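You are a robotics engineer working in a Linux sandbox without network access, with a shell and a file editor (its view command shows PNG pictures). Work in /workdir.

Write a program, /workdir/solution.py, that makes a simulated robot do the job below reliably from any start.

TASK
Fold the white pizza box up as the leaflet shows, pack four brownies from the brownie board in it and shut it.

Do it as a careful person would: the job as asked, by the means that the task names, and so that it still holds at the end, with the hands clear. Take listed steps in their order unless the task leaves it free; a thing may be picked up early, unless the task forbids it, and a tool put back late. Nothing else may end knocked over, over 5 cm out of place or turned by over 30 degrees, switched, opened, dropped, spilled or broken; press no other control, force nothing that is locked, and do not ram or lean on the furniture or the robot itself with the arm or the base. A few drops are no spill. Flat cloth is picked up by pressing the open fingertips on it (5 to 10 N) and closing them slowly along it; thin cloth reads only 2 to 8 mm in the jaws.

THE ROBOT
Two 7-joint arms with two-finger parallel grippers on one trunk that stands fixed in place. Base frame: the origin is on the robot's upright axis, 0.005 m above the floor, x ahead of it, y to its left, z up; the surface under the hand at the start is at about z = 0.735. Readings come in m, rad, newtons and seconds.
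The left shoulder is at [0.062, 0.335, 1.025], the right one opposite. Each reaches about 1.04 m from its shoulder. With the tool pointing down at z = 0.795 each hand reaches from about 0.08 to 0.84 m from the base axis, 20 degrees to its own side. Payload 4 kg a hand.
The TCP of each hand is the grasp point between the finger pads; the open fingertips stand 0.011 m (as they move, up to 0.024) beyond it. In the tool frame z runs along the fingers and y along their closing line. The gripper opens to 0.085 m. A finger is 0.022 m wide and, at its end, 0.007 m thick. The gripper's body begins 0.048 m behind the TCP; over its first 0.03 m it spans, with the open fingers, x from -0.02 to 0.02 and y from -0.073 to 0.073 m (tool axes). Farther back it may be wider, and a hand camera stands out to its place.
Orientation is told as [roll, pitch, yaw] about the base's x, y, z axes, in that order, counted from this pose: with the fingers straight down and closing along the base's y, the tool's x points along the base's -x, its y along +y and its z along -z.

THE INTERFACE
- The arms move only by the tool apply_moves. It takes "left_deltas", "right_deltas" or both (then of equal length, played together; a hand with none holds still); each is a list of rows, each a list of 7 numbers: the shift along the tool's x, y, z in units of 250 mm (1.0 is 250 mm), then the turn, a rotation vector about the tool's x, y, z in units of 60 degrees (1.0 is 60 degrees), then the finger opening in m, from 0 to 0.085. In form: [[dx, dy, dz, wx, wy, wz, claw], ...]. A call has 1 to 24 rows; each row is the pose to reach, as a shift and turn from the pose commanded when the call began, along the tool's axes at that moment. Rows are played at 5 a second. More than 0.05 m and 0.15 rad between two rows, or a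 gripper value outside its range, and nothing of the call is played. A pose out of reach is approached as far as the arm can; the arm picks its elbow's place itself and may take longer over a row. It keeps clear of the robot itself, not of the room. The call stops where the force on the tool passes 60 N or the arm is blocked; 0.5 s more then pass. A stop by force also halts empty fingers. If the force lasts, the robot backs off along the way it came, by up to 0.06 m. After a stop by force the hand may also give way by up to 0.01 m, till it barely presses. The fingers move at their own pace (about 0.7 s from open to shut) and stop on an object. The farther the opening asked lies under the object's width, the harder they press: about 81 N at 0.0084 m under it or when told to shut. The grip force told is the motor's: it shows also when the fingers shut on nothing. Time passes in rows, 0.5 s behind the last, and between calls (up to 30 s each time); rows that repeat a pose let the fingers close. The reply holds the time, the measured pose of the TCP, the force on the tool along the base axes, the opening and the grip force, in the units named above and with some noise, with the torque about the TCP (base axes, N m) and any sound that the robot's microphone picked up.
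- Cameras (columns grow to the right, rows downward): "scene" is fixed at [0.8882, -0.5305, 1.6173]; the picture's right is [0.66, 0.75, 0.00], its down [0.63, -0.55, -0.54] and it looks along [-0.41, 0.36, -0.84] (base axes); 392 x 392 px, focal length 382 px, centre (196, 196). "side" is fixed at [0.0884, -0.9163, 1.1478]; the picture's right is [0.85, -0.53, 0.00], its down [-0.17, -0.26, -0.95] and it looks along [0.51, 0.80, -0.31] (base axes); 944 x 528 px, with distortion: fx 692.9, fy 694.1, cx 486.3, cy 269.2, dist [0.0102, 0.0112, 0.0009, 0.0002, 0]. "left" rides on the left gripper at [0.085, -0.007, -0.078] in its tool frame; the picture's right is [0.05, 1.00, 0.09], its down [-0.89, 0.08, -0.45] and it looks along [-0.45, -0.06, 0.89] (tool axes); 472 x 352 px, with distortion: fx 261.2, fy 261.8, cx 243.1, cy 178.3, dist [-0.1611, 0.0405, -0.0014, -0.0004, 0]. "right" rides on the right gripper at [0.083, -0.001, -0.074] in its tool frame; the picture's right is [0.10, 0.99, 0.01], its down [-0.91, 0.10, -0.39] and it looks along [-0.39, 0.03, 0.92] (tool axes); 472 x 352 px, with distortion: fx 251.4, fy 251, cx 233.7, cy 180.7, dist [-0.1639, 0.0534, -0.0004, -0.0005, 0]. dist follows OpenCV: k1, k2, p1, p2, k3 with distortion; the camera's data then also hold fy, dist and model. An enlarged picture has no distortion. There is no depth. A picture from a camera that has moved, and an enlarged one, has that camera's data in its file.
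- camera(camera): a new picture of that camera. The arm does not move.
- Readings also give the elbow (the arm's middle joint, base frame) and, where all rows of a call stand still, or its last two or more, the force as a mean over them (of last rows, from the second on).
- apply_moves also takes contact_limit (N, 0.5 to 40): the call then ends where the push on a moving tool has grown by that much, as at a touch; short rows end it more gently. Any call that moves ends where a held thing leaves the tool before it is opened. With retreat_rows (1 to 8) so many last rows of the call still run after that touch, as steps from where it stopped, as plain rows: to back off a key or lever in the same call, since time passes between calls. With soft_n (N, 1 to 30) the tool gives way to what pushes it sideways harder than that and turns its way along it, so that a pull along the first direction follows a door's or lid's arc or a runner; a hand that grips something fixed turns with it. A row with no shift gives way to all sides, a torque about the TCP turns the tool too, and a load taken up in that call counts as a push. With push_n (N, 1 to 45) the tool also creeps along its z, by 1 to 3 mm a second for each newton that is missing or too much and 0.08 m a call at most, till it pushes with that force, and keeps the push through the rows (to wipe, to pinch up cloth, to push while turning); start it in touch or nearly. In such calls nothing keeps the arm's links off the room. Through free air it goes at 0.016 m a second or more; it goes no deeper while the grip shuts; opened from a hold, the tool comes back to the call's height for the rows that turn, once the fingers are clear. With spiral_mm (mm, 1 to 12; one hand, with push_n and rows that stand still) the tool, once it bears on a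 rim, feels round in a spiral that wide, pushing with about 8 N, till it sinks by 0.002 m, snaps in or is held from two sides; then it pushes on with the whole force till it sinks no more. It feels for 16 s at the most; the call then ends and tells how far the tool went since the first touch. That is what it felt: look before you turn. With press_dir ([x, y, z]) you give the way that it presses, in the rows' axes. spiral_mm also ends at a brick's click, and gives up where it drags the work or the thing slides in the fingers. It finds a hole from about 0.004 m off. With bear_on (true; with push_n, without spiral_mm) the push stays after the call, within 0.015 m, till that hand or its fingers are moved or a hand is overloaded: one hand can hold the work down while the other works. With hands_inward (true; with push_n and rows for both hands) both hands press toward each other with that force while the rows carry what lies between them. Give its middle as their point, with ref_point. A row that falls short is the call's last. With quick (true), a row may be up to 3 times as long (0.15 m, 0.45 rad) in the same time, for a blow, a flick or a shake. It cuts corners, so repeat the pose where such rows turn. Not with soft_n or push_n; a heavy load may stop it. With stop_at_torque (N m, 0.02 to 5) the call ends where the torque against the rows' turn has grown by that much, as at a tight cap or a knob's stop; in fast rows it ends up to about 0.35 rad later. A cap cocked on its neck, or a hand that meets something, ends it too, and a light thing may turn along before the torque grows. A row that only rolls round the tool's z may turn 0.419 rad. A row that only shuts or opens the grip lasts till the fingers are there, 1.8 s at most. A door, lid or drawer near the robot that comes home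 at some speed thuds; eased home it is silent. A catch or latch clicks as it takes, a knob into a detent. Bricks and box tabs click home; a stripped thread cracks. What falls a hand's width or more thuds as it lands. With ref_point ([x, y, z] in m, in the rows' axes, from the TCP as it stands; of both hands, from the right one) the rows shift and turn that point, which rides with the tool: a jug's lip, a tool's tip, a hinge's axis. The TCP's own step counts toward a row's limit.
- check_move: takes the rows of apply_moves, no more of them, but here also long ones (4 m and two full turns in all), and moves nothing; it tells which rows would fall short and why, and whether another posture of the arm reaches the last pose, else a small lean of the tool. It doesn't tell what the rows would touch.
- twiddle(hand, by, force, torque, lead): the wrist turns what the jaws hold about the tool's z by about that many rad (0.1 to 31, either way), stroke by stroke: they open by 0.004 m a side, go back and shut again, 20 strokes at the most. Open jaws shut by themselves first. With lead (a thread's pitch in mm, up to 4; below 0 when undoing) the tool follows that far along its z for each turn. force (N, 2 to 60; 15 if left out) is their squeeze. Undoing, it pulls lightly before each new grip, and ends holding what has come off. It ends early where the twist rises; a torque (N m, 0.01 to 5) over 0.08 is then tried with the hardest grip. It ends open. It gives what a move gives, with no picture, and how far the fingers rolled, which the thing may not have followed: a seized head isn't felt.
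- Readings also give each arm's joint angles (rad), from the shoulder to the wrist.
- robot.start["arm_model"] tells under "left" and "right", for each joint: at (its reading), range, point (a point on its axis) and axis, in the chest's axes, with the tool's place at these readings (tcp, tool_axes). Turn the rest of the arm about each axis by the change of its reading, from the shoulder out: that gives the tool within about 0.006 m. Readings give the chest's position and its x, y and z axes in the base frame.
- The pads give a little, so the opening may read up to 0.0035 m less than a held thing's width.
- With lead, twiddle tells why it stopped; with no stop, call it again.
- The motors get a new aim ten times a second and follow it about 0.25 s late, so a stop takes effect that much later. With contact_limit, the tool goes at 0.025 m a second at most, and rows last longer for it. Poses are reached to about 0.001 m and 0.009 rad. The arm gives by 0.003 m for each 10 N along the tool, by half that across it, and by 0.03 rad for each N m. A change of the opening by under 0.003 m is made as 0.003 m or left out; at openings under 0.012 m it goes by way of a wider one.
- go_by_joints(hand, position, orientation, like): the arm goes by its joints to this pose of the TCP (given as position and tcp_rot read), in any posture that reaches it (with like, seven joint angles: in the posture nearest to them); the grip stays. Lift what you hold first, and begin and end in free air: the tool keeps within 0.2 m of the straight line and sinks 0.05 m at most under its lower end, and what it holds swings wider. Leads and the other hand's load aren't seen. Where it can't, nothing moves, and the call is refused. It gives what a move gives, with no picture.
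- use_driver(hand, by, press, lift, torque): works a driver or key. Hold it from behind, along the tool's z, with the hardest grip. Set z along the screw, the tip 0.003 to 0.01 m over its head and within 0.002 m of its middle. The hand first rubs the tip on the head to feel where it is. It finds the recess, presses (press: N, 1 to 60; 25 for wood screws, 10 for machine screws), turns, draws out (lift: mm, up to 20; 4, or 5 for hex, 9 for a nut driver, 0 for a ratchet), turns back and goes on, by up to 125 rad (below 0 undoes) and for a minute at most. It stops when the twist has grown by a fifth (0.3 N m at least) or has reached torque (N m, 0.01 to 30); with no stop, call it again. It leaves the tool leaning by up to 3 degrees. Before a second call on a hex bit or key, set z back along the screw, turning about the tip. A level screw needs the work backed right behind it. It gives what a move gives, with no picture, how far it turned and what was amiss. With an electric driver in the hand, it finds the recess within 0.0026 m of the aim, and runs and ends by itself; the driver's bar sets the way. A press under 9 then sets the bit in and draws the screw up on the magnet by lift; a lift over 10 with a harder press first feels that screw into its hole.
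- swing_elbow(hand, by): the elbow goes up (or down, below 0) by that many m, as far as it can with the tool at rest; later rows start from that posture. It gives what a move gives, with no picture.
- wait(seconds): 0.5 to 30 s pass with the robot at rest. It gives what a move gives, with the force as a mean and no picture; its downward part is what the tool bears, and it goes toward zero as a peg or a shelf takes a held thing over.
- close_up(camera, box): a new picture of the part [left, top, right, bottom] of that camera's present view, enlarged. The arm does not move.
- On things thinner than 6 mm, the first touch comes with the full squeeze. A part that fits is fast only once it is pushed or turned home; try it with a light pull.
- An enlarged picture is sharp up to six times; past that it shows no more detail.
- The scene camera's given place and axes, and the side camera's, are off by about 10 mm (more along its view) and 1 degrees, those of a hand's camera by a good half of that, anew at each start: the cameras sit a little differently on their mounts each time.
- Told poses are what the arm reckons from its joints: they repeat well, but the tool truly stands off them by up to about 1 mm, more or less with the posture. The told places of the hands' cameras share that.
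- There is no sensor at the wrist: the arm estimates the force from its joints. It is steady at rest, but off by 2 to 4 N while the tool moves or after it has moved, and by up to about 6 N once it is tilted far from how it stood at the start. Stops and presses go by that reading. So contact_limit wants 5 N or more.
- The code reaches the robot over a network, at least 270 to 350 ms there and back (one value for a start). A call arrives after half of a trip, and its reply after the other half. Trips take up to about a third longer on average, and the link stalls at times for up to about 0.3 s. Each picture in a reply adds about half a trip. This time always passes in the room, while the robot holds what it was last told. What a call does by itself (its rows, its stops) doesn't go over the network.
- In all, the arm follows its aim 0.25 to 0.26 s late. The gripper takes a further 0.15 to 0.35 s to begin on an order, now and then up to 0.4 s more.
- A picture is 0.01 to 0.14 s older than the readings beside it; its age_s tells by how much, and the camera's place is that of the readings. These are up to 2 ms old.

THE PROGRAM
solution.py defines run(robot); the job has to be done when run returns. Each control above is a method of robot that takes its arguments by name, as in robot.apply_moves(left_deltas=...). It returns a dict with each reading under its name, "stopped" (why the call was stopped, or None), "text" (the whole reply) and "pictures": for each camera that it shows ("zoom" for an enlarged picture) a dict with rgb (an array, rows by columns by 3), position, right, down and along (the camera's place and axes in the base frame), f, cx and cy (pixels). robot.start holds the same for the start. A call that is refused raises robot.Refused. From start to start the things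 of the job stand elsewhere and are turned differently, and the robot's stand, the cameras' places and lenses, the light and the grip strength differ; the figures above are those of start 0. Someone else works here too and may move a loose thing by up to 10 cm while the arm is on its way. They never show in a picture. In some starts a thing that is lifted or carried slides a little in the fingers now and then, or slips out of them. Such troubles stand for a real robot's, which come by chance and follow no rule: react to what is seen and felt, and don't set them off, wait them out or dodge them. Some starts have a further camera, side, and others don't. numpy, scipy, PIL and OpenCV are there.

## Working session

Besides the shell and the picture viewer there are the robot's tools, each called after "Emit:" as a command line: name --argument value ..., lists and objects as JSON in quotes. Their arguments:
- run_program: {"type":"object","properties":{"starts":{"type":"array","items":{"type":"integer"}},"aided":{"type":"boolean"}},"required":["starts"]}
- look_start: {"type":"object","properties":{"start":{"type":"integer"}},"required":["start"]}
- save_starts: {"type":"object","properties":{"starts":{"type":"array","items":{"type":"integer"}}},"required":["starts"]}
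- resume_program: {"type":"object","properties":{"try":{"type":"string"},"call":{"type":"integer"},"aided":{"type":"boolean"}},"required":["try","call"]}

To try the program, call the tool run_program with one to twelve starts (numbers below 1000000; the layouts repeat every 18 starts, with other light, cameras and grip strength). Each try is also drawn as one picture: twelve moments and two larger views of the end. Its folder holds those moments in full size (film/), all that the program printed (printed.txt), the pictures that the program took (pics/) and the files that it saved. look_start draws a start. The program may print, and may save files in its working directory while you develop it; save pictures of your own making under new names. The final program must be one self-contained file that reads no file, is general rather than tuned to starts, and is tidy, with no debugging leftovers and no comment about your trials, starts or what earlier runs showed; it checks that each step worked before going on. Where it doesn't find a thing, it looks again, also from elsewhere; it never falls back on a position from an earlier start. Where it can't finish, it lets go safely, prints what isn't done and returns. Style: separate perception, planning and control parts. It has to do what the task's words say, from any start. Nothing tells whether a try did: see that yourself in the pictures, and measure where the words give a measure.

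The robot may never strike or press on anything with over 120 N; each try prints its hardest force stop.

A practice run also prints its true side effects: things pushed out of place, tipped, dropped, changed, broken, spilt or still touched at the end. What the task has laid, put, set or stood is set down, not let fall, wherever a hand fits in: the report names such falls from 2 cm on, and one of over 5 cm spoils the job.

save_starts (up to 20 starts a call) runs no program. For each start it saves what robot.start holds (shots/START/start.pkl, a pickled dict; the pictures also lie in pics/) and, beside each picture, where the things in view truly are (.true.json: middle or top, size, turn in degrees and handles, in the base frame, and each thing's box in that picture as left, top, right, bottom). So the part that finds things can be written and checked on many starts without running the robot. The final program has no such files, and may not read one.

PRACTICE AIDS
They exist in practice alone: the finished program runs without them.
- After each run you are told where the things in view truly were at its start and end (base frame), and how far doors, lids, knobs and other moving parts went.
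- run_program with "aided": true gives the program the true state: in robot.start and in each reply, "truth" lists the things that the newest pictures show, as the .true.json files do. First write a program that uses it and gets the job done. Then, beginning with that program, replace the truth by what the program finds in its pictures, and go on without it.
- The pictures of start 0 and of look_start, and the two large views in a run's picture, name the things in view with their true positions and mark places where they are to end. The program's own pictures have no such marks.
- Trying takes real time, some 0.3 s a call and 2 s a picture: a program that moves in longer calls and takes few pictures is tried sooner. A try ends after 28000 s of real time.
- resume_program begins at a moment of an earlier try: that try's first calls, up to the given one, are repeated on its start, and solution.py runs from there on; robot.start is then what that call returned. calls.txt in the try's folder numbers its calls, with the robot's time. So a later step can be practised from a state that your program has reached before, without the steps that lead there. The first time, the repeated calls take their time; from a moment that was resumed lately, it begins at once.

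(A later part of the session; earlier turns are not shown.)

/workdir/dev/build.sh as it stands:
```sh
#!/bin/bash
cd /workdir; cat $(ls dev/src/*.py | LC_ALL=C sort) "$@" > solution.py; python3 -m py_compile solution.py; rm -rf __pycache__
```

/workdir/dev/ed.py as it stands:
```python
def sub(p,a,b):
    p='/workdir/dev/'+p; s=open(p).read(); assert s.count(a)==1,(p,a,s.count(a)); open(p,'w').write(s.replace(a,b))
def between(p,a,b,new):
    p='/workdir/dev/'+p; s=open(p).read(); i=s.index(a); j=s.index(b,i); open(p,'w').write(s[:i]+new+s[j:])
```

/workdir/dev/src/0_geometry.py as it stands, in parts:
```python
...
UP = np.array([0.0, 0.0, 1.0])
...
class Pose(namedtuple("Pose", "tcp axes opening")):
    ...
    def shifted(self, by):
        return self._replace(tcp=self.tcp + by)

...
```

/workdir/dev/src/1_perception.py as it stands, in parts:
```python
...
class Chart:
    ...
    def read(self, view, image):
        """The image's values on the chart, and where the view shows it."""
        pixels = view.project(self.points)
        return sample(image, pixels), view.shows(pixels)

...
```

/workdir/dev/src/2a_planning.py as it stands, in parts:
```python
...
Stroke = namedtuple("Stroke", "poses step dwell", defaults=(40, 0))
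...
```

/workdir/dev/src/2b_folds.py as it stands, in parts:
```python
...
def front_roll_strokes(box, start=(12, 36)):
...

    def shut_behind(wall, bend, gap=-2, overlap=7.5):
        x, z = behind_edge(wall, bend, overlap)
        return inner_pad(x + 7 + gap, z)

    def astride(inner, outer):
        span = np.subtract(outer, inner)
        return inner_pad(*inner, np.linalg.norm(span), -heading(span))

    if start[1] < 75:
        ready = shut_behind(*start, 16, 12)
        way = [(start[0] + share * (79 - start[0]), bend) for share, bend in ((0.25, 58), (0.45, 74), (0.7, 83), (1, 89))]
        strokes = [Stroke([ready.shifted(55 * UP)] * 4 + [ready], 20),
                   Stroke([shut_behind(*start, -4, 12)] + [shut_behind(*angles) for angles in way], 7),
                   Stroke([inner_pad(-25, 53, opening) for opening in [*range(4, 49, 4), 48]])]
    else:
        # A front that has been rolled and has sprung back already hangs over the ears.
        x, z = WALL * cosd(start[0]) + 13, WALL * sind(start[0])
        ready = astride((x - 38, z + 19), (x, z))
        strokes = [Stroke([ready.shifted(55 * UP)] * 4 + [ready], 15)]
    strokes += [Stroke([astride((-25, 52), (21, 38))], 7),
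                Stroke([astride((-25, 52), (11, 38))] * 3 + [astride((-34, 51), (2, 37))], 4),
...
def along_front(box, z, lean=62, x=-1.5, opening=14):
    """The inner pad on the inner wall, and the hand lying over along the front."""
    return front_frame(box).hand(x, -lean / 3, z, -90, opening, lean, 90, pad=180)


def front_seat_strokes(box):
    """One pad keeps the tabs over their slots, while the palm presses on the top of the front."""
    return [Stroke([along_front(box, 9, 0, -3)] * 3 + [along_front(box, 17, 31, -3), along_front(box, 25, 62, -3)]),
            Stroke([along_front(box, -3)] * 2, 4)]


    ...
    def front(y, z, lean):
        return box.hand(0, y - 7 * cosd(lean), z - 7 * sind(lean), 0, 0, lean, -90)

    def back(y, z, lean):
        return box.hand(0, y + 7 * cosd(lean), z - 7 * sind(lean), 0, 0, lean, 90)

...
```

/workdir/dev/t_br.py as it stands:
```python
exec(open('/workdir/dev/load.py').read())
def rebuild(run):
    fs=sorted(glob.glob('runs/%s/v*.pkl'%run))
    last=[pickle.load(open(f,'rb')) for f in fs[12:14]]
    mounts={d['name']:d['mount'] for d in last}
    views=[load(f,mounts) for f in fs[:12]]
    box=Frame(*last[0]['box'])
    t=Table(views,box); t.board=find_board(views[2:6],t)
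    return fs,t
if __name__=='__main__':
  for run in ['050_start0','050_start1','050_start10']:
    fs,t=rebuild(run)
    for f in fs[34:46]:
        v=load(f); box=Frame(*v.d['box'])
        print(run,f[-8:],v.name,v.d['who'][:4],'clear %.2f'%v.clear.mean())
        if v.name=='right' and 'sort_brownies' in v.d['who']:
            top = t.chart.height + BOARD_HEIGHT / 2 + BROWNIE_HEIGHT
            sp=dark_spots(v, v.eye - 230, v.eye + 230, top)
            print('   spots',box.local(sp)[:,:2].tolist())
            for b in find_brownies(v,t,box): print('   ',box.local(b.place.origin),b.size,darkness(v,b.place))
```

Emit:
resume_program --try "152_start104" --call 272 --aided true

```text
start 104: the program ran to its end; ended at 609 s after 8 calls; force stops 0; side effects: treat box is still touched; picture: runs/155_start104/film.png
truly, at the start (base frame, m): white pizza box middle [0.524, 0.273, 0.749], turned -51.0 degrees; brownie middle [0.468, -0.218, 0.772], turned -157.0 degrees; white pizza box inside top [0.525, 0.274, 0.75], turned -51.0 degrees; brownie middle [0.396, -0.164, 0.772], turned -39.0 degrees; brownie middle [0.526, -0.166, 0.772], turned 129.0 degrees; brownie middle [0.459, -0.117, 0.772], turned -142.0 degrees; brownie board middle [0.474, -0.17, 0.753], turned 139.0 degrees; white pizza box front wall middle [0.447, 0.211, 0.749], turned to -0.0 degrees (shut 90.0, open 0.0); white pizza box wall top middle [0.428, 0.195, 0.749], turned to -0.0 degrees (shut 90.0, open 0.0); white pizza box inner wall middle [0.409, 0.18, 0.749], turned to 0.0 degrees (shut 90.0, open 0.0); white pizza box right front ear middle [0.514, 0.126, 0.749], turned to -0.0 degrees (shut 90.0, open 0.0); white pizza box right side middle [0.592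, 0.189, 0.749], turned to 0.0 degrees (shut 90.0, open 0.0); box leaflet middle [0.751, -0.288, 0.88], turned -101.0 degrees; white pizza box left front ear middle [0.378, 0.293, 0.749], turned to -0.0 degrees (shut 90.0, open 0.0); white pizza box left side middle [0.456, 0.357, 0.749], turned to 0.0 degrees (shut 90.0, open 0.0); white pizza box back wall middle [0.6, 0.334, 0.749], turned to -0.0 degrees (shut 90.0, open 0.0)
truly, at the end (base frame, m): white pizza box middle [0.46, 0.211, 0.749], turned -95.0 degrees; brownie middle [0.468, -0.218, 0.772], turned -157.0 degrees; white pizza box inside top [0.461, 0.211, 0.75], turned -95.0 degrees; brownie middle [0.396, -0.164, 0.772], turned -39.0 degrees; brownie middle [0.526, -0.166, 0.772], turned 129.0 degrees; brownie middle [0.459, -0.117, 0.772], turned -142.0 degrees; white pizza box wall top middle [0.386, 0.217, 0.793], turned to 69.7 degrees (shut 90.0, open 0.0); white pizza box back wall middle [0.558, 0.203, 0.749], turned to 0.0 degrees (shut 90.0, open 0.0); white pizza box left back ear middle [0.537, 0.268, 0.771], turned to 92.8 degrees (shut 90.0, open 0.0); white pizza box inner wall middle [0.39, 0.217, 0.773], turned to 108.3 degrees (shut 90.0, open 0.0); white pizza box right back ear middle [0.526, 0.142, 0.771], turned to 92.8 degrees (shut 90.0, open 0.0); white pizza box front wall middle [0.383, 0.217, 0.77], turned to 89.7 degrees (shut 90.0, open 0.0); white pizza box left side middle [0.467, 0.298, 0.77], turned to 88.1 degrees (shut 90.0, open 0.0); white pizza box left front ear middle [0.391, 0.277, 0.771], turned to 89.6 degrees (shut 90.0, open 0.0); white pizza box right side middle [0.452, 0.124, 0.77], turned to 88.1 degrees (shut 90.0, open 0.0); white pizza box lid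 middle [0.65, 0.195, 0.749], turned to -0.0 degrees (shut 90.0, open 0.0)
truly, parts that move: white pizza box front wall turns from 90 (shut) to 0 (open) degrees: -0 at the start, -0 to 90.4 on the way, 89.7 at the end; white pizza box wall top turns from 90 (shut) to 0 (open) degrees: -0 at the start, -0 to 70.1 on the way, 69.7 at the end; white pizza box inner wall turns from 90 (shut) to 0 (open) degrees: 0 at the start, 0 to 110 on the way, 108.3 at the end; white pizza box right front ear turns from 90 (shut) to 0 (open) degrees: -0 at the start, -0 to -0 on the way, -0 at the end; white pizza box right side turns from 90 (shut) to 0 (open) degrees: 0 at the start, 0 to 88.2 on the way, 88.1 at the end; white pizza box left front ear turns from 90 (shut) to 0 (open) degrees: -0 at the start, -0 to 90.2 on the way, 89.6 at the end; white pizza box left side turns from 90 (shut) to 0 (open) degrees: 0 at the start, 0 to 88.2 on the way, 88.1 at the end; white pizza box back wall turns from 90 (shut) to 0 (open) degrees: -0 at the start, -0 to -0 on the way, 0 at the end
0 90.1/70.1/110.0 tab(-6.04 2.80) w9.2 F(3,-4)  -1,0,13 g36
seat 89.7/69.9/108.3 tab(-7.48 2.89) w13.9 F(-2,40)  1,-20,22 g0
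pinch 90.4/69.0/109.3 tab(-7.38 2.90) w10.6 F(7,41)  -1,-21,22 g23
open 89.7/69.9/108.4 tab(-7.40 2.89) w13.9 F(-2,40)  0,-21,22 g0
-8 89.7/70.0/108.3 tab(-7.40 2.88) w13.9 F(-3,48)  0,-21,22 g0
-13 89.7/70.1/108.2 tab(-7.41 2.87) w13.9 F(-1,55)  -1,-21,21 g0
rel 89.7/69.7/108.3 tab(-7.62 2.92) w21.5 F(0,0)  -4,1,74 g0
```

```bash
cd /workdir; python3 dev/resume.py 152_104:55:272 '
j.box0=j.box
A.commanded["right"]=A.wanted["right"]=front_rock_strokes(j.box,10)[-1].poses[0]
def show(n): _print(n,tab(j), ints(front_frame(j.box).local(A.pose("right").tips)),"g%d"%A.reply["right_grip_force"])
show(0)
A.play("right",front_seat_strokes(j.box)[:1]); show("lean")
for x in (-1.5,1,3,5):
    A.move(4,right=[along_front(j.box,23,62,x)]*2); show(x)
A.move(4,right=[along_front(j.box,21,62,-3)]*2); show("back")
A.move(4,right=[along_front(j.box,21,62,-5,4)]*4); show("pinch")
A.move(4,right=[along_front(j.box,21,62,-3,0)]*4); show("pinch0")
for z in (13,5,-3):
    A.move(4,right=[along_front(j.box,z,62,-3,0)]*2); show(z)
A.move(4,right=[along_front(j.box,-3)]*4); show("open")
A.play("right", front_release_strokes(j.box)); show("rel")
'
```

```text
[('152_104:55:272', 589.6)]
```

Emit:
resume_program --try "152_start104" --call 272 --aided true

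```text
start 104: the program ran to its end; ended at 616 s after 14 calls; force stops 0; side effects: treat box is still touched; picture: runs/156_start104/film.png
truly, at the start (base frame, m): white pizza box middle [0.524, 0.273, 0.749], turned -51.0 degrees; brownie middle [0.468, -0.218, 0.772], turned -157.0 degrees; white pizza box inside top [0.525, 0.274, 0.75], turned -51.0 degrees; brownie middle [0.396, -0.164, 0.772], turned -39.0 degrees; brownie middle [0.526, -0.166, 0.772], turned 129.0 degrees; brownie middle [0.459, -0.117, 0.772], turned -142.0 degrees; brownie board middle [0.474, -0.17, 0.753], turned 139.0 degrees; white pizza box front wall middle [0.447, 0.211, 0.749], turned to -0.0 degrees (shut 90.0, open 0.0); white pizza box wall top middle [0.428, 0.195, 0.749], turned to -0.0 degrees (shut 90.0, open 0.0); white pizza box inner wall middle [0.409, 0.18, 0.749], turned to 0.0 degrees (shut 90.0, open 0.0); white pizza box right front ear middle [0.514, 0.126, 0.749], turned to -0.0 degrees (shut 90.0, open 0.0); white pizza box right side middle [0.592, 0.189, 0.749], turned to 0.0 degrees (shut 90.0, open 0.0); box leaflet middle [0.751, -0.288, 0.88], turned -101.0 degrees; white pizza box left front ear middle [0.378, 0.293, 0.749], turned to -0.0 degrees (shut 90.0, open 0.0); white pizza box left side middle [0.456, 0.357, 0.749], turned to 0.0 degrees (shut 90.0, open 0.0); white pizza box back wall middle [0.6, 0.334, 0.749], turned to -0.0 degrees (shut 90.0, open 0.0)
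truly, at the end (base frame, m): white pizza box middle [0.459, 0.211, 0.749], turned -95.0 degrees; brownie middle [0.468, -0.218, 0.772], turned -157.0 degrees; white pizza box inside top [0.461, 0.211, 0.75], turned -95.0 degrees; brownie middle [0.396, -0.164, 0.772], turned -39.0 degrees; brownie middle [0.526, -0.166, 0.772], turned 129.0 degrees; brownie middle [0.459, -0.117, 0.772], turned -142.0 degrees; white pizza box wall top middle [0.386, 0.217, 0.792], turned to 87.3 degrees (shut 90.0, open 0.0); white pizza box back wall middle [0.557, 0.203, 0.749], turned to 0.0 degrees (shut 90.0, open 0.0); white pizza box left back ear middle [0.536, 0.267, 0.771], turned to 92.8 degrees (shut 90.0, open 0.0); white pizza box inner wall middle [0.39, 0.217, 0.771], turned to 91.7 degrees (shut 90.0, open 0.0); white pizza box right back ear middle [0.526, 0.143, 0.771], turned to 92.8 degrees (shut 90.0, open 0.0); white pizza box front wall middle [0.383, 0.217, 0.77], turned to 89.3 degrees (shut 90.0, open 0.0); white pizza box left side middle [0.467, 0.297, 0.77], turned to 89.1 degrees (shut 90.0, open 0.0); white pizza box left front ear middle [0.391, 0.276, 0.771], turned to 89.5 degrees (shut 90.0, open 0.0); white pizza box right side middle [0.452, 0.124, 0.77], turned to 89.1 degrees (shut 90.0, open 0.0); white pizza box lid middle [0.65, 0.195, 0.749], turned to -0.0 degrees (shut 90.0, open 0.0)
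truly, parts that move: white pizza box front wall turns from 90 (shut) to 0 (open) degrees: -0 at the start, -0 to 90.1 on the way, 89.3 at the end; white pizza box wall top turns from 90 (shut) to 0 (open) degrees: -0 at the start, -0 to 88.4 on the way, 87.3 at the end; white pizza box inner wall turns from 90 (shut) to 0 (open) degrees: 0 at the start, 0 to 110 on the way, 91.7 at the end; white pizza box right front ear turns from 90 (shut) to 0 (open) degrees: -0 at the start, -0 to -0 on the way, -0 at the end; white pizza box right side turns from 90 (shut) to 0 (open) degrees: 0 at the start, 0 to 89.1 on the way, 89.1 at the end; white pizza box left front ear turns from 90 (shut) to 0 (open) degrees: -0 at the start, -0 to 89.6 on the way, 89.5 at the end; white pizza box left side turns from 90 (shut) to 0 (open) degrees: 0 at the start, 0 to 89.1 on the way, 89.1 at the end; white pizza box back wall turns from 90 (shut) to 0 (open) degrees: -0 at the start, -0 to -0 on the way, 0 at the end
0 90.1/70.1/110.0 tab(-6.04 2.80) w9.2 F(3,-4)  -1,0,13 g36
lean 89.8/69.6/108.7 tab(-7.39 2.91) w14.5 F(-6,1)  1,-20,27 g1
-1.5 89.8/69.6/108.7 tab(-7.39 2.91) w14.5 F(-7,3)  1,-20,27 g2
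1 89.8/69.6/108.7 tab(-7.39 2.91) w14.9 F(-9,3)  1,-20,27 g2
3 89.8/69.6/108.7 tab(-7.39 2.91) w14.9 F(-11,3)  2,-20,27 g3
5 89.8/69.6/108.7 tab(-7.39 2.91) w15.2 F(-14,2)  2,-20,27 g5
back 89.8/69.6/108.8 tab(-7.31 2.91) w14.5 F(-6,4)  1,-21,25 g1
pinch 90.0/70.3/109.8 tab(-6.04 2.79) w9.2 F(1,6)  -1,-21,25 g35
pinch0 90.0/70.3/109.8 tab(-6.04 2.79) w9.2 F(1,6)  -1,-21,25 g35
13 90.0/70.3/109.8 tab(-6.04 2.79) w9.2 F(2,19)  -1,-21,25 g35
5 89.9/71.5/108.7 tab(-6.01 2.67) w9.6 F(3,32)  -1,-21,24 g35
-3 89.9/75.0/105.3 tab(-6.05 2.29) w9.6 F(5,45)  -1,-21,24 g36
open 90.1/88.4/90.6 tab(-7.26 0.78) w14.5 F(-7,38) click, click -2,-21,20 g0
rel 89.3/87.3/91.7 tab(-7.27 1.00) w21.5 F(-1,0)  -3,1,74 g0
```

```bash
cd /workdir; cat > /tmp/e.py <<'E'
exec(open('dev/ed.py').read())
sub('src/2b_folds.py','''    """One pad keeps the tabs over their slots, while the palm presses on the top of the front."""
    return [Stroke([along_front(box, 9, 0, -3)] * 3 + [along_front(box, 17, 31, -3), along_front(box, 25, 62, -3)]),
            Stroke([along_front(box, -3)] * 2, 4)]''','''    """The fingers keep the tabs over their slots, while the palm presses on the top of the front."""
    return [Stroke([along_front(box, 9, 0, -3)] * 3 + [along_front(box, 17, 31, -3), along_front(box, 25, 62, -3)]),
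            Stroke([along_front(box, 21, 62, -3)] + [along_front(box, 21, 62, -5, 4)] * 4, 4),
            Stroke([along_front(box, 0, 62, -5, 4)] * 2, 4),
            Stroke([along_front(box, -3)] * 4, 4)]''')
sub('src/2b_folds.py','''        ready = shut_behind(*start, 16, 12)
        way = [(start[0] + share * (79 - start[0]), bend) for share, bend in ((0.25, 58), (0.45, 74), (0.7, 83), (1, 89))]
        strokes = [Stroke([ready.shifted(55 * UP)] * 4 + [ready], 20),
                   Stroke([shut_behind(*start, -4, 12)] + [shut_behind(*angles) for angles in way], 7),''','''        # The fingers push low at first, where the wall has to shove the ears back.
        ready = shut_behind(*start, 16, 14)
        way = [shut_behind(start[0] + share * (79 - start[0]), bend, -2, overlap)
               for share, bend, overlap in ((0.25, 58, 20), (0.45, 74, 17), (0.7, 83, 12), (1, 89, 7.5))]
        strokes = [Stroke([ready.shifted(55 * UP)] * 4 + [ready], 20),
                   Stroke([shut_behind(*start, -4, 14)] + way, 7),''')
sub('src/2b_folds.py','def shut_behind(wall, bend, gap=-2, overlap=7.5):','def shut_behind(wall, bend, gap, overlap):')
E
python3 /tmp/e.py; python3 dev/resume.py 152_98:40:148,152_104:40:149 '
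S=front_roll_strokes(j.box,(13.5,30) if j.box.origin[0]>500 else (16.5,22.5))
A.play("right",S[:1]); _print(front(j))
for p in divided(A.commanded["right"],S[1].poses,7):
    A.move(7,right=[p]); _print(front(j))
each(j,S[2:])
j.seat_tabs(); _print(tab(j),A.heard)
'
```

```text
[('152_98:40:148', 341.9), ('152_104:40:149', 348.5)]
```

Emit:
resume_program --try "152_start98" --call 148 --aided true

```text
start 98: the program ran to its end; ended at 416 s after 46 calls; force stops 0; side effects: treat box is still touched; picture: runs/157_start98/film.png
truly, at the start (base frame, m): white pizza box middle [0.531, 0.191, 0.741], turned -100.0 degrees; brownie middle [0.425, -0.118, 0.764], turned -172.0 degrees; white pizza box inside top [0.533, 0.191, 0.742], turned -100.0 degrees; brownie middle [0.493, -0.177, 0.764], turned -79.0 degrees; brownie middle [0.35, -0.161, 0.764], turned -179.0 degrees; brownie middle [0.416, -0.237, 0.764], turned -153.0 degrees; white pizza box right side middle [0.512, 0.084, 0.741], turned to 0.0 degrees (shut 90.0, open 0.0); white pizza box front wall middle [0.434, 0.208, 0.741], turned to -0.0 degrees (shut 90.0, open 0.0); white pizza box back wall middle [0.628, 0.174, 0.741], turned to -0.0 degrees (shut 90.0, open 0.0); white pizza box wall top middle [0.41, 0.212, 0.741], turned to -0.0 degrees (shut 90.0, open 0.0); white pizza box right front ear middle [0.414, 0.102, 0.741], turned to -0.0 degrees (shut 90.0, open 0.0); white pizza box right back ear middle [0.609, 0.068, 0.741], turned to 0.0 degrees (shut 90.0, open 0.0); white pizza box left side middle [0.55, 0.298, 0.741], turned to 0.0 degrees (shut 90.0, open 0.0); white pizza box inner wall middle [0.386, 0.216, 0.741], turned to 0.0 degrees (shut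 90.0, open 0.0); white pizza box left front ear middle [0.451, 0.315, 0.741], turned to -0.0 degrees (shut 90.0, open 0.0); white pizza box left back ear middle [0.646, 0.28, 0.741], turned to 0.0 degrees (shut 90.0, open 0.0)
truly, at the end (base frame, m): white pizza box middle [0.516, 0.176, 0.741], turned -95.0 degrees; brownie middle [0.425, -0.118, 0.764], turned -172.0 degrees; white pizza box inside top [0.518, 0.176, 0.742], turned -95.0 degrees; brownie middle [0.493, -0.177, 0.764], turned -79.0 degrees; brownie middle [0.35, -0.161, 0.764], turned -179.0 degrees; brownie middle [0.416, -0.237, 0.764], turned -153.0 degrees; white pizza box back wall middle [0.614, 0.168, 0.741], turned to 0.0 degrees (shut 90.0, open 0.0); white pizza box wall top middle [0.443, 0.181, 0.784], turned to 91.6 degrees (shut 90.0, open 0.0); white pizza box left back ear middle [0.593, 0.232, 0.763], turned to 92.2 degrees (shut 90.0, open 0.0); white pizza box right back ear middle [0.583, 0.108, 0.763], turned to 92.6 degrees (shut 90.0, open 0.0); white pizza box inner wall middle [0.447, 0.181, 0.763], turned to 87.5 degrees (shut 90.0, open 0.0); white pizza box front wall middle [0.44, 0.182, 0.763], turned to 89.3 degrees (shut 90.0, open 0.0); white pizza box right front ear middle [0.438, 0.122, 0.763], turned to 89.5 degrees (shut 90.0, open 0.0); white pizza box left side middle [0.523, 0.262, 0.763], turned to 89.3 degrees (shut 90.0, open 0.0); white pizza box left front ear middle [0.448, 0.241, 0.763], turned to 89.5 degrees (shut 90.0, open 0.0); white pizza box right side middle [0.51, 0.089, 0.763], turned to 89.3 degrees (shut 90.0, open 0.0)
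truly, parts that move: white pizza box right side turns from 90 (shut) to 0 (open) degrees: 0 at the start, 0 to 90.3 on the way, 89.3 at the end; white pizza box front wall turns from 90 (shut) to 0 (open) degrees: -0 at the start, -0 to 93.4 on the way, 89.3 at the end; white pizza box back wall turns from 90 (shut) to 0 (open) degrees: -0 at the start, -0.1 to 0.7 on the way, 0 at the end; white pizza box wall top turns from 90 (shut) to 0 (open) degrees: -0 at the start, -0 to 98.2 on the way, 91.6 at the end; white pizza box right front ear turns from 90 (shut) to 0 (open) degrees: -0 at the start, -0 to 112.6 on the way, 89.5 at the end; white pizza box right back ear turns from 90 (shut) to 0 (open) degrees: 0 at the start, 0 to 92.8 on the way, 92.6 at the end; white pizza box left side turns from 90 (shut) to 0 (open) degrees: 0 at the start, 0 to 90 on the way, 89.3 at the end; white pizza box inner wall turns from 90 (shut) to 0 (open) degrees: 0 at the start, -0.1 to 106.7 on the way, 87.5 at the end
0) g68 FW16 WT54 IW5 E76 e(-0.3 -0.0 0.5 0.3)
c7 in(63 40) out(63 40) F(3,-1) g68 FW19 WT56 IW5 E76 e(-0.3 -0.0 0.5 0.3)
c8 in(58 43) out(58 43) F(3,0) g69 FW23 WT58 IW5 E76 e(-0.3 -0.0 0.5 0.3)
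c9 in(52 46) out(52 46) F(3,-1) g68 FW27 WT59 IW6 E76 e(-0.3 -0.0 0.5 0.3)
c10 in(45 49) out(45 49) F(3,0) g69 FW32 WT61 IW6 E76 e(-0.3 -0.0 0.5 0.3)
c11 in(41 52) out(41 52) F(3,1) g68 FW36 WT62 IW6 E76 e(-0.3 -0.0 0.5 0.3)
c12 in(35 54) out(35 54) F(3,0) g69 FW40 WT63 IW6 E76 e(-0.3 -0.0 0.5 0.3)
c13 in(30 56) out(30 56) F(3,0) g68 FW44 WT63 IW6 E76 e(-0.3 -0.0 0.5 0.3)
c14 in(24 58) out(24 58) F(3,2) g68 FW50 WT63 IW6 E77 e(-0.3 -0.0 0.5 0.3)
c15 in(18 59) out(18 59) F(3,1) g68 FW55 WT64 IW6 E79 e(-0.3 -0.0 0.5 0.3)
c16 in(12 60) out(12 60) F(3,2) g68 FW60 WT64 IW6 E80 e(-0.3 -0.0 0.5 0.3)
c17 in(6 61) out(6 61) F(3,2) g68 FW65 WT64 IW6 E82 e(-0.3 -0.0 0.5 0.3)
c18 in(-1 62) out(-1 62) F(2,2) g68 FW69 WT64 IW6 E83 e(-0.3 -0.0 0.5 0.3)
c19 in(-7 60) out(-7 60) F(3,3) g69 FW74 WT66 IW6 E86 e(-0.3 -0.0 0.5 0.3)
c20 in(-13 59) out(-13 59) F(3,4) g68 FW80 WT65 IW6 E95 e(-0.3 -0.0 0.5 0.3)
c21 in(-19 57) out(-19 57) F(3,4) g68 FW87 WT64 IW6 E104 e(-0.3 -0.0 0.5 0.3)
c22 in(-25 55) out(-25 55) F(3,4) g69 FW93 WT63 IW6 E113 e(-0.3 -0.0 0.5 0.3)
c23 in(-27 55) out(21 55) F(0,4) g0 FW92 WT63 IW7 E107 e(-0.3 -0.0 0.5 0.3)
c24 in(-25 54) out(21 39) F(0,4) g0 FW92 WT64 IW8 E108 e(-0.3 -0.0 0.5 0.3)
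c25 in(-35 54) out(1 40) F(1,5) g0 FW92 WT64 IW9 E108 e(-0.3 1.0 0.5 0.3)
c26 in(-35 48) out(1 41) F(4,12) g10 FW92 WT71 IW14 E109 e(-0.3 1.0 0.5 0.3)
c28 in(-35 35) out(3 33) F(-1,4) g1 FW90 WT97 IW11 E93 e(0.7 0.0 0.5 0.3)
c29 in(-33 29) out(2 29) F(-1,5) g1 FW90 WT98 IW21 E92 e(0.7 0.0 0.5 0.3)
c30 in(-30 24) out(2 23) F(-2,6) g1 FW90 WT98 IW33 E91 e(0.7 0.0 0.5 0.3)
c31 in(-27 18) out(2 18) F(-2,4) g1 FW90 WT98 IW44 E91 e(0.7 0.0 0.5 0.3)
c32 in(-24 12) out(2 12) F(-2,3) g1 FW90 WT98 IW54 E90 e(0.7 0.0 0.5 0.3)
c33 in(-26 8) out(4 8) F(-3,2) g1 FW90 WT98 IW54 E90 e(0.8 -1.0 0.5 0.3)
c35 in(-24 8) out(2 8) F(0,-1) g2 FW88 WT80 IW78 E90 e(-0.3 1.0 1.5 0.3)
c36 in(-20 8) out(1 8) F(0,-1) g2 FW88 WT83 IW81 E89 e(-0.3 1.0 0.5 0.3)
c37 in(-17 8) out(1 7) F(-4,-2) g7 FW89 WT78 IW89 E90 e(0.7 1.0 0.5 0.3)
c38 in(-11 9) out(3 8) F(-1,0) g7 FW89 WT71 IW103 E90 e(-0.2 -1.0 0.5 0.3)
c39 in(-10 9) out(3 7) F(-4,-1) g31 FW89 WT70 IW105 E90 e(0.8 -1.0 0.5 0.3)
c40 in(-6 8) out(3 8) F(1,-1) g40 FW90 WT74 IW107 E90 e(-0.2 -1.0 0.5 0.3)
89.3/91.6/87.5 tab(-7.20 0.51) w22.0 F(0,0)  click, click
```

```bash
cd /workdir; cat > /tmp/e.py <<'E'
exec(open('dev/ed.py').read())
sub('src/2b_folds.py','((0.25, 58, 20), (0.45, 74, 17), (0.7, 83, 12), (1, 89, 7.5))','((0.25, 58, 16), (0.45, 74, 15), (0.7, 83, 11), (1, 89, 8.5))')
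E
python3 /tmp/e.py; grep -h "begin" runs/152_start97/log.txt | sed -n 6,6p;  grep -h "begin" runs/142_start87/log.txt | sed -n 6,6p; python3 dev/resume.py 152_104:40:149 '
S=front_roll_strokes(j.box,(13.5,30) if j.box.origin[0]>500 else (16.5,22.5))
A.play("right",S[:1])
P=divided(A.commanded["right"],S[1].poses,7)
for k in range(0,len(P),3):
    A.move(7,right=P[k:k+3]); _print(front(j))
A.play("right",S[2:]); _print(tab(j),err())
for s in front_seat_strokes(j.box)+front_release_strokes(j.box):
    A.play("right",[s]); _print(tab(j),err())
'
```

```text
c149 t332 v40 begin 0,-2,35 gl0.40 e(0.7 0.4 0.3 0.4) 
c150 t338 v40 begin -1,0,38 gl1.00 e(1.0 -0.8 0.6 -0.3) 
[('152_104:40:149', 348.5)]
```

Emit:
resume_program --try "152_start104" --call 149 --aided true

```text
start 104: the program ran to its end; ended at 408 s after 33 calls; force stops 0; side effects: treat box is still touched; picture: runs/158_start104/film.png
truly, at the start (base frame, m): white pizza box middle [0.524, 0.273, 0.749], turned -51.0 degrees; brownie middle [0.468, -0.218, 0.772], turned -157.0 degrees; white pizza box inside top [0.525, 0.274, 0.75], turned -51.0 degrees; brownie middle [0.396, -0.164, 0.772], turned -39.0 degrees; brownie middle [0.526, -0.166, 0.772], turned 129.0 degrees; brownie middle [0.459, -0.117, 0.772], turned -142.0 degrees; brownie board middle [0.474, -0.17, 0.753], turned 139.0 degrees; white pizza box front wall middle [0.447, 0.211, 0.749], turned to -0.0 degrees (shut 90.0, open 0.0); white pizza box wall top middle [0.428, 0.195, 0.749], turned to -0.0 degrees (shut 90.0, open 0.0); white pizza box inner wall middle [0.409, 0.18, 0.749], turned to 0.0 degrees (shut 90.0, open 0.0); white pizza box right front ear middle [0.514, 0.126, 0.749],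 turned to -0.0 degrees (shut 90.0, open 0.0); white pizza box right side middle [0.592, 0.189, 0.749], turned to 0.0 degrees (shut 90.0, open 0.0); box leaflet middle [0.751, -0.288, 0.88], turned -101.0 degrees; white pizza box left front ear middle [0.378, 0.293, 0.749], turned to -0.0 degrees (shut 90.0, open 0.0); white pizza box left side middle [0.456, 0.357, 0.749], turned to 0.0 degrees (shut 90.0, open 0.0); white pizza box back wall middle [0.6, 0.334, 0.749], turned to -0.0 degrees (shut 90.0, open 0.0)
truly, at the end (base frame, m): white pizza box middle [0.466, 0.207, 0.749], turned -93.0 degrees; brownie middle [0.468, -0.218, 0.772], turned -157.0 degrees; white pizza box inside top [0.468, 0.207, 0.75], turned -93.0 degrees; brownie middle [0.396, -0.164, 0.772], turned -39.0 degrees; brownie middle [0.526, -0.166, 0.772], turned 129.0 degrees; brownie middle [0.459, -0.117, 0.772], turned -142.0 degrees; white pizza box inner wall middle [0.375, 0.213, 0.809], turned to 8.3 degrees (shut 90.0, open 0.0); white pizza box left back ear middle [0.542, 0.268, 0.773], turned to 92.7 degrees (shut 90.0, open 0.0); white pizza box back wall middle [0.565, 0.201, 0.749], turned to 0.0 degrees (shut 90.0, open 0.0); white pizza box wall top middle [0.365, 0.214, 0.786], turned to 55.0 degrees (shut 90.0, open 0.0); white pizza box right back ear middle [0.534, 0.138, 0.773], turned to 92.7 degrees (shut 90.0, open 0.0); white pizza box front wall middle [0.377, 0.213, 0.766], turned to 52.5 degrees (shut 90.0, open 0.0); white pizza box left side middle [0.472, 0.296, 0.77], turned to 82.8 degrees (shut 90.0, open 0.0); white pizza box left front ear middle [0.393, 0.275, 0.773], turned to 81.8 degrees (shut 90.0, open 0.0); white pizza box right front ear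 middle [0.386, 0.149, 0.774], turned to 81.4 degrees (shut 90.0, open 0.0); white pizza box right side middle [0.461, 0.118, 0.77], turned to 82.3 degrees (shut 90.0, open 0.0)
truly, parts that move: white pizza box front wall turns from 90 (shut) to 0 (open) degrees: -0 at the start, -0 to 92.9 on the way, 52.5 at the end; white pizza box wall top turns from 90 (shut) to 0 (open) degrees: -0 at the start, -0 to 97 on the way, 55 at the end; white pizza box inner wall turns from 90 (shut) to 0 (open) degrees: 0 at the start, -0.1 to 22.3 on the way, 8.3 at the end; white pizza box right front ear turns from 90 (shut) to 0 (open) degrees: -0 at the start, -10.9 to 143.6 on the way, 81.4 at the end; white pizza box right side turns from 90 (shut) to 0 (open) degrees: 0 at the start, 0 to 139.5 on the way, 82.3 at the end; white pizza box left front ear turns from 90 (shut) to 0 (open) degrees: -0 at the start, -12.5 to 143.7 on the way, 81.8 at the end; white pizza box left side turns from 90 (shut) to 0 (open) degrees: 0 at the start, 0 to 140.3 on the way, 82.8 at the end; white pizza box back wall turns from 90 (shut) to 0 (open) degrees: -0 at the start, -0.1 to -0 on the way, 0 at the end
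c2 in(82 29) out(82 29) F(0,1) g38 FW12 WT45 IW3 E76 e(-1.8 -0.2 0.5 -0.7)
c3 in(65 41) out(65 41) F(1,0) g37 FW21 WT54 IW5 E76 e(-1.8 -0.2 0.5 -0.7)
c4 in(49 52) out(49 52) F(2,-1) g38 FW34 WT56 IW5 E76 e(-1.8 -0.2 0.5 -0.7)
c5 in(32 59) out(32 59) F(3,0) g38 FW45 WT60 IW6 E78 e(-1.8 -0.2 0.5 -0.7)
c6 in(15 62) out(15 62) F(3,1) g37 FW59 WT61 IW6 E81 e(-1.8 -0.2 0.5 -0.7)
c7 in(-2 63) out(-2 63) F(1,2) g38 FW72 WT62 IW6 E84 e(-1.8 -0.2 0.5 -0.7)
c8 in(-20 57) out(-20 57) F(1,5) g38 FW87 WT63 IW7 E103 e(-1.8 -0.2 0.5 -0.7)
c9 in(-25 55) out(-25 55) F(2,3) g37 FW93 WT62 IW7 E110 e(-1.8 -0.2 0.5 -0.7)
86.2/81.6/12.4 tab(-47.40 45.63) w34.7 F(-2,16)  e(-1.8 -0.2 0.5 -0.7)
82.3/85.1/12.3 tab(-44.48 45.76) w34.7 F(-5,26)  e(-1.8 -0.2 0.5 -0.7)
89.4/84.7/8.2 tab(-49.88 43.40) w34.7 F(0,33)  e(-1.8 -0.2 0.5 -0.7)
89.7/96.1/8.0 tab(-48.87 33.37) w36.0 F(-1,55)  e(-1.8 -0.2 0.5 -0.7)
89.4/97.0/8.0 tab(-48.53 32.86) w36.0 F(-7,57)  e(-1.8 -0.2 0.5 -0.7)
89.9/89.8/9.4 tab(-49.77 37.59) w35.3 F(0,19)  e(-1.8 -0.2 0.5 -0.7)
52.5/55.0/8.3 tab(5.12 81.34) w35.6 F(-1,1)  e(1.7 6.1 0.5 1.3)
```

```bash
cd /workdir; cut -c1-220 runs/158_start104/log.txt; ls runs/158_start104/film
```

```text
152_104:40:149
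c1 t351 v0 play r w0.0 g38 e(-1.8 -0.2 0.5 -0.7) FW=11 LBE=92 LFE=76 LS=82 RBE=92 RFE=76 RS=82 WT=34
  ! c16 stopped in row 3 (right hand): the held thing left the tool; the commanded pose is now the measured one 
c26 t391 v0 play r w34.7 g27 e(-1.8 -0.2 0.5 -0.7) FW=86 IW=12 LFE=93 LS=86 RFE=93 RS=86 WT=81
c27 t394 v0 play r w34.7 g27 e(-1.8 -0.2 0.5 -0.7) FW=82 LFE=88 RFE=88 WT=85
c28 t396 v0 play r w34.7 g27 e(-1.8 -0.2 0.5 -0.7) FW=89 IW=8 LFE=97 RFE=97
c29 t399 v0 play r w36.0 g25 e(-1.8 -0.2 0.5 -0.7) LFE=93 LS=90 RFE=89 RS=91 WT=96
c30 t401 v0 play r w36.0 g25 e(-1.8 -0.2 0.5 -0.7) LFE=89
c31 t403 v0 play r w35.3 g23 e(-1.8 -0.2 0.5 -0.7) LFE=92 RFE=92 WT=89
  ! c32 stopped in row 7 (right hand): the held thing left the tool; the commanded pose is now the measured one 
c33 t407 v0 play r w35.6 g13 e(1.7 6.1 0.5 1.3) FW=52 LFE=81 LS=82 RFE=81 RS=82 WT=55
END FW=52 IW=8 LBE=92 LFE=81 LS=82 RBE=92 RFE=81 RS=82 WT=55
00_0s.png
01_23s.png
02_59s.png
03_83s.png
04_102s.png
05_130s.png
06_162s.png
07_204s.png
08_246s.png
09_290s.png
10_361s.png
11_408s.png
```

View /workdir/runs/158_start104/film.png

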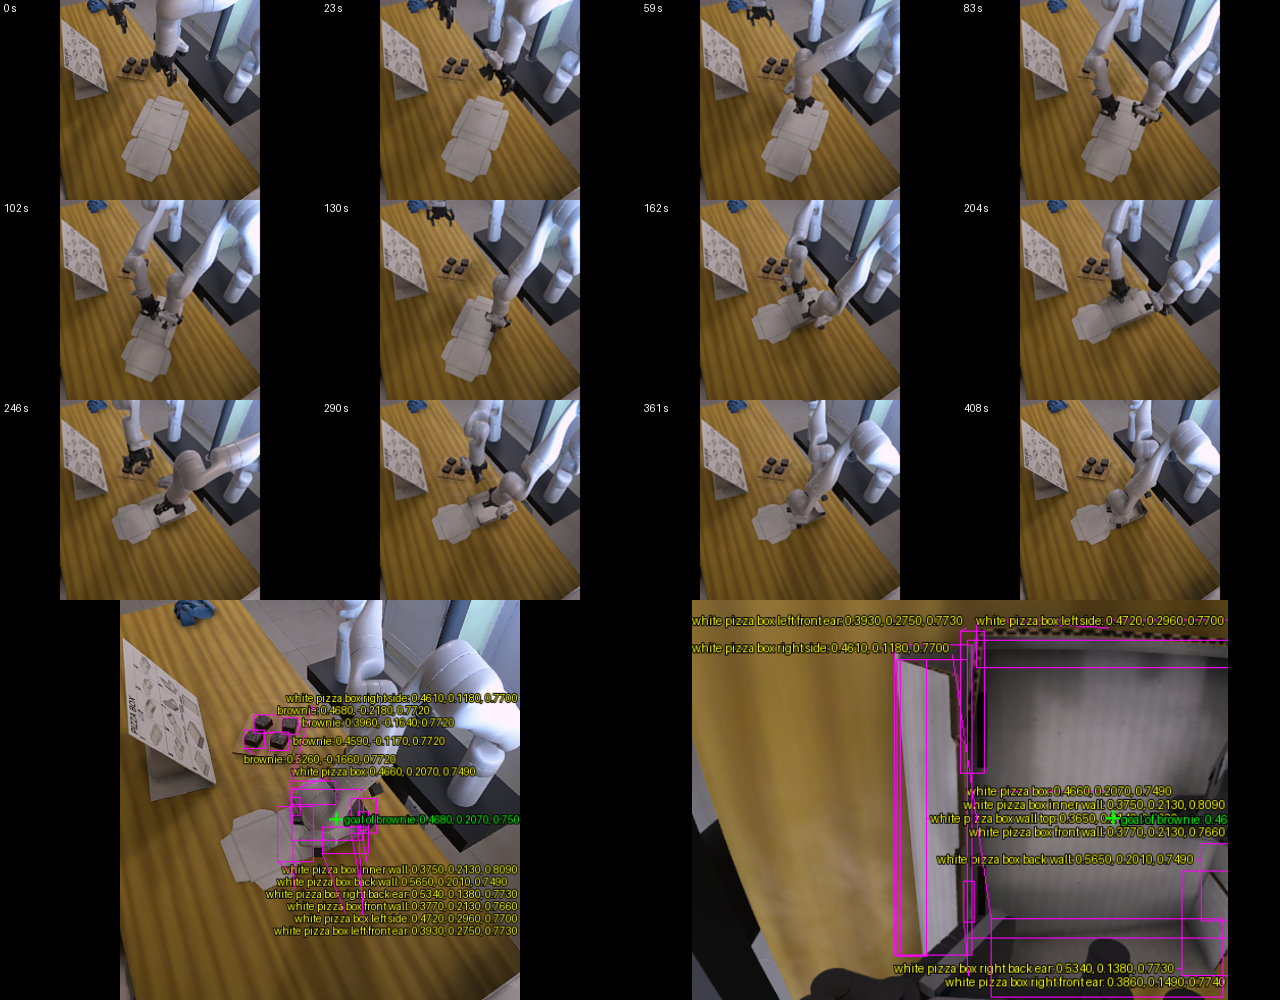

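```bash
cd /workdir; cat > /tmp/e.py <<'E'
exec(open('dev/ed.py').read())
sub('src/2b_folds.py','((0.25, 58, 16), (0.45, 74, 15), (0.7, 83, 11), (1, 89, 8.5))','((0.25, 65, 11), (0.45, 74, 11), (0.7, 83, 9), (1, 89, 7.5))')
sub('src/2b_folds.py','''        # The fingers push low at first, where the wall has to shove the ears back.
        ready = shut_behind(*start, 16, 14)''','''        ready = shut_behind(*start, 16, 12)''')
sub('src/2b_folds.py','shut_behind(*start, -4, 14)','shut_behind(*start, -4, 12)')
E
python3 /tmp/e.py; python3 dev/resume.py 152_104:40:149,152_98:40:148,152_97:40:149 '
S=front_roll_strokes(j.box,(13.5,30) if j.box.origin[0]>500 else (16.5,22.5))
A.play("right",S[:1])
P=divided(A.commanded["right"],S[1].poses,7)
for k in range(0,len(P),4):
    A.move(7,right=P[k:k+4]); _print(front(j)[:-22])
for s in S[2:9]:
    A.play("right",[s]); _print(front(j)[:-22])
A.play("right",S[9:]); _print(tab(j),err())
for s in front_seat_strokes(j.box)+front_release_strokes(j.box):
    A.play("right",[s]); _print(tab(j),err())
'
```

```text
[('152_104:40:149', 348.5), ('152_98:40:148', 341.9), ('152_97:40:149', 332.4)]
```

Emit:
resume_program --try "152_start104" --call 149 --aided true

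```text
start 104: the program ran to its end; ended at 406 s after 32 calls; force stops 0; side effects: treat box is still touched; picture: runs/159_start104/film.png
truly, at the start (base frame, m): white pizza box middle [0.524, 0.273, 0.749], turned -51.0 degrees; brownie middle [0.468, -0.218, 0.772], turned -157.0 degrees; white pizza box inside top [0.525, 0.274, 0.75], turned -51.0 degrees; brownie middle [0.396, -0.164, 0.772], turned -39.0 degrees; brownie middle [0.526, -0.166, 0.772], turned 129.0 degrees; brownie middle [0.459, -0.117, 0.772], turned -142.0 degrees; brownie board middle [0.474, -0.17, 0.753], turned 139.0 degrees; white pizza box front wall middle [0.447, 0.211, 0.749], turned to -0.0 degrees (shut 90.0, open 0.0); white pizza box wall top middle [0.428, 0.195, 0.749], turned to -0.0 degrees (shut 90.0, open 0.0); white pizza box inner wall middle [0.409, 0.18, 0.749], turned to 0.0 degrees (shut 90.0, open 0.0); white pizza box right front ear middle [0.514, 0.126, 0.749], turned to -0.0 degrees (shut 90.0, open 0.0); white pizza box right side middle [0.592, 0.189, 0.749], turned to 0.0 degrees (shut 90.0, open 0.0); box leaflet middle [0.751, -0.288, 0.88], turned -101.0 degrees; white pizza box left front ear middle [0.378, 0.293, 0.749], turned to -0.0 degrees (shut 90.0, open 0.0); white pizza box left side middle [0.456, 0.357, 0.749], turned to 0.0 degrees (shut 90.0, open 0.0); white pizza box back wall middle [0.6, 0.334, 0.749], turned to -0.0 degrees (shut 90.0, open 0.0)
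truly, at the end (base frame, m): white pizza box middle [0.475, 0.206, 0.749], turned -93.0 degrees; brownie middle [0.468, -0.218, 0.772], turned -157.0 degrees; white pizza box inside top [0.477, 0.206, 0.75], turned -93.0 degrees; brownie middle [0.396, -0.164, 0.772], turned -39.0 degrees; brownie middle [0.526, -0.166, 0.772], turned 129.0 degrees; brownie middle [0.459, -0.117, 0.772], turned -142.0 degrees; white pizza box inner wall middle [0.385, 0.211, 0.808], turned to 12.2 degrees (shut 90.0, open 0.0); white pizza box wall top middle [0.373, 0.212, 0.786], turned to 55.6 degrees (shut 90.0, open 0.0); white pizza box left back ear middle [0.551, 0.267, 0.773], turned to 92.6 degrees (shut 90.0, open 0.0); white pizza box back wall middle [0.573, 0.201, 0.749], turned to -0.0 degrees (shut 90.0, open 0.0); white pizza box front wall middle [0.385, 0.211, 0.766], turned to 52.0 degrees (shut 90.0, open 0.0); white pizza box right back ear middle [0.543, 0.137, 0.773], turned to 92.7 degrees (shut 90.0, open 0.0); white pizza box left side middle [0.48, 0.295, 0.77], turned to 82.8 degrees (shut 90.0, open 0.0); white pizza box left front ear middle [0.402, 0.273, 0.773], turned to 81.6 degrees (shut 90.0, open 0.0); white pizza box right front ear middle [0.394, 0.148, 0.774], turned to 81.3 degrees (shut 90.0, open 0.0); white pizza box right side middle [0.47, 0.117, 0.77], turned to 82.3 degrees (shut 90.0, open 0.0)
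truly, parts that move: white pizza box front wall turns from 90 (shut) to 0 (open) degrees: -0 at the start, -0 to 92 on the way, 52 at the end; white pizza box wall top turns from 90 (shut) to 0 (open) degrees: -0 at the start, -0 to 97.6 on the way, 55.6 at the end; white pizza box inner wall turns from 90 (shut) to 0 (open) degrees: 0 at the start, -0.1 to 27.4 on the way, 12.2 at the end; white pizza box right front ear turns from 90 (shut) to 0 (open) degrees: -0 at the start, -0 to 109.4 on the way, 81.3 at the end; white pizza box right side turns from 90 (shut) to 0 (open) degrees: 0 at the start, 0 to 90.9 on the way, 82.3 at the end; white pizza box left front ear turns from 90 (shut) to 0 (open) degrees: -0 at the start, -0 to 109.2 on the way, 81.6 at the end; white pizza box left side turns from 90 (shut) to 0 (open) degrees: 0 at the start, 0 to 91 on the way, 82.8 at the end; white pizza box back wall turns from 90 (shut) to 0 (open) degrees: -0 at the start, -0 to -0 on the way, -0 at the end
c2 in(77 34) out(77 34) F(1,2) g37 FW14 WT49 IW4 E76
c3 in(55 49) out(55 49) F(1,0) g37 FW28 WT55 IW5 E76
c4 in(32 63) out(32 63) F(2,0) g37 FW43 WT61 IW6 E77
c5 in(7 63) out(7 63) F(2,1) g38 FW60 WT66 IW7 E81
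c6 in(-15 60) out(-15 60) F(0,4) g37 FW79 WT66 IW7 E93
c7 in(-27 55) out(-27 55) F(1,5) g37 FW91 WT64 IW7 E109
c8 in(-27 55) out(22 55) F(-3,3) g0 FW92 WT65 IW8 E108
c9 in(-26 54) out(20 39) F(-1,4) g0 FW91 WT66 IW8 E106
c10 in(-33 54) out(4 39) F(1,5) g0 FW92 WT64 IW9 E105
c11 in(-35 50) out(3 42) F(3,11) g4 FW92 WT63 IW17 E105
c12 in(-36 44) out(3 42) F(0,12) g6 FW92 WT60 IW27 E105
c13 in(-29 34) out(7 34) F(3,10) g6 FW91 WT63 IW23 E101
c15 in(-24 27) out(9 27) F(7,12) g6 FW91 WT58 IW18 E97
85.4/75.2/25.0 tab(-46.37 42.24) w35.3 F(-1,11)  e(-1.8 -0.2 0.5 -0.7)
83.1/88.8/12.7 tab(-45.03 41.58) w35.3 F(-4,21)  e(-1.8 -0.2 0.5 -0.7)
89.5/89.2/11.0 tab(-49.40 37.25) w35.3 F(-2,26)  e(-1.8 -0.2 0.5 -0.7)
90.8/97.2/9.9 tab(-48.81 30.10) w36.0 F(0,53)  e(-1.8 -0.2 0.5 -0.7)
90.5/97.6/9.9 tab(-48.56 30.02) w36.0 F(-8,56)  e(-1.8 -0.2 0.5 -0.7)
89.8/88.3/12.3 tab(-49.53 36.79) w35.3 F(1,17)  e(-1.8 -0.2 0.5 -0.7)
52.0/55.6/12.2 tab(2.69 79.68) w35.6 F(-3,0)  e(2.0 15.1 0.5 1.3)
```

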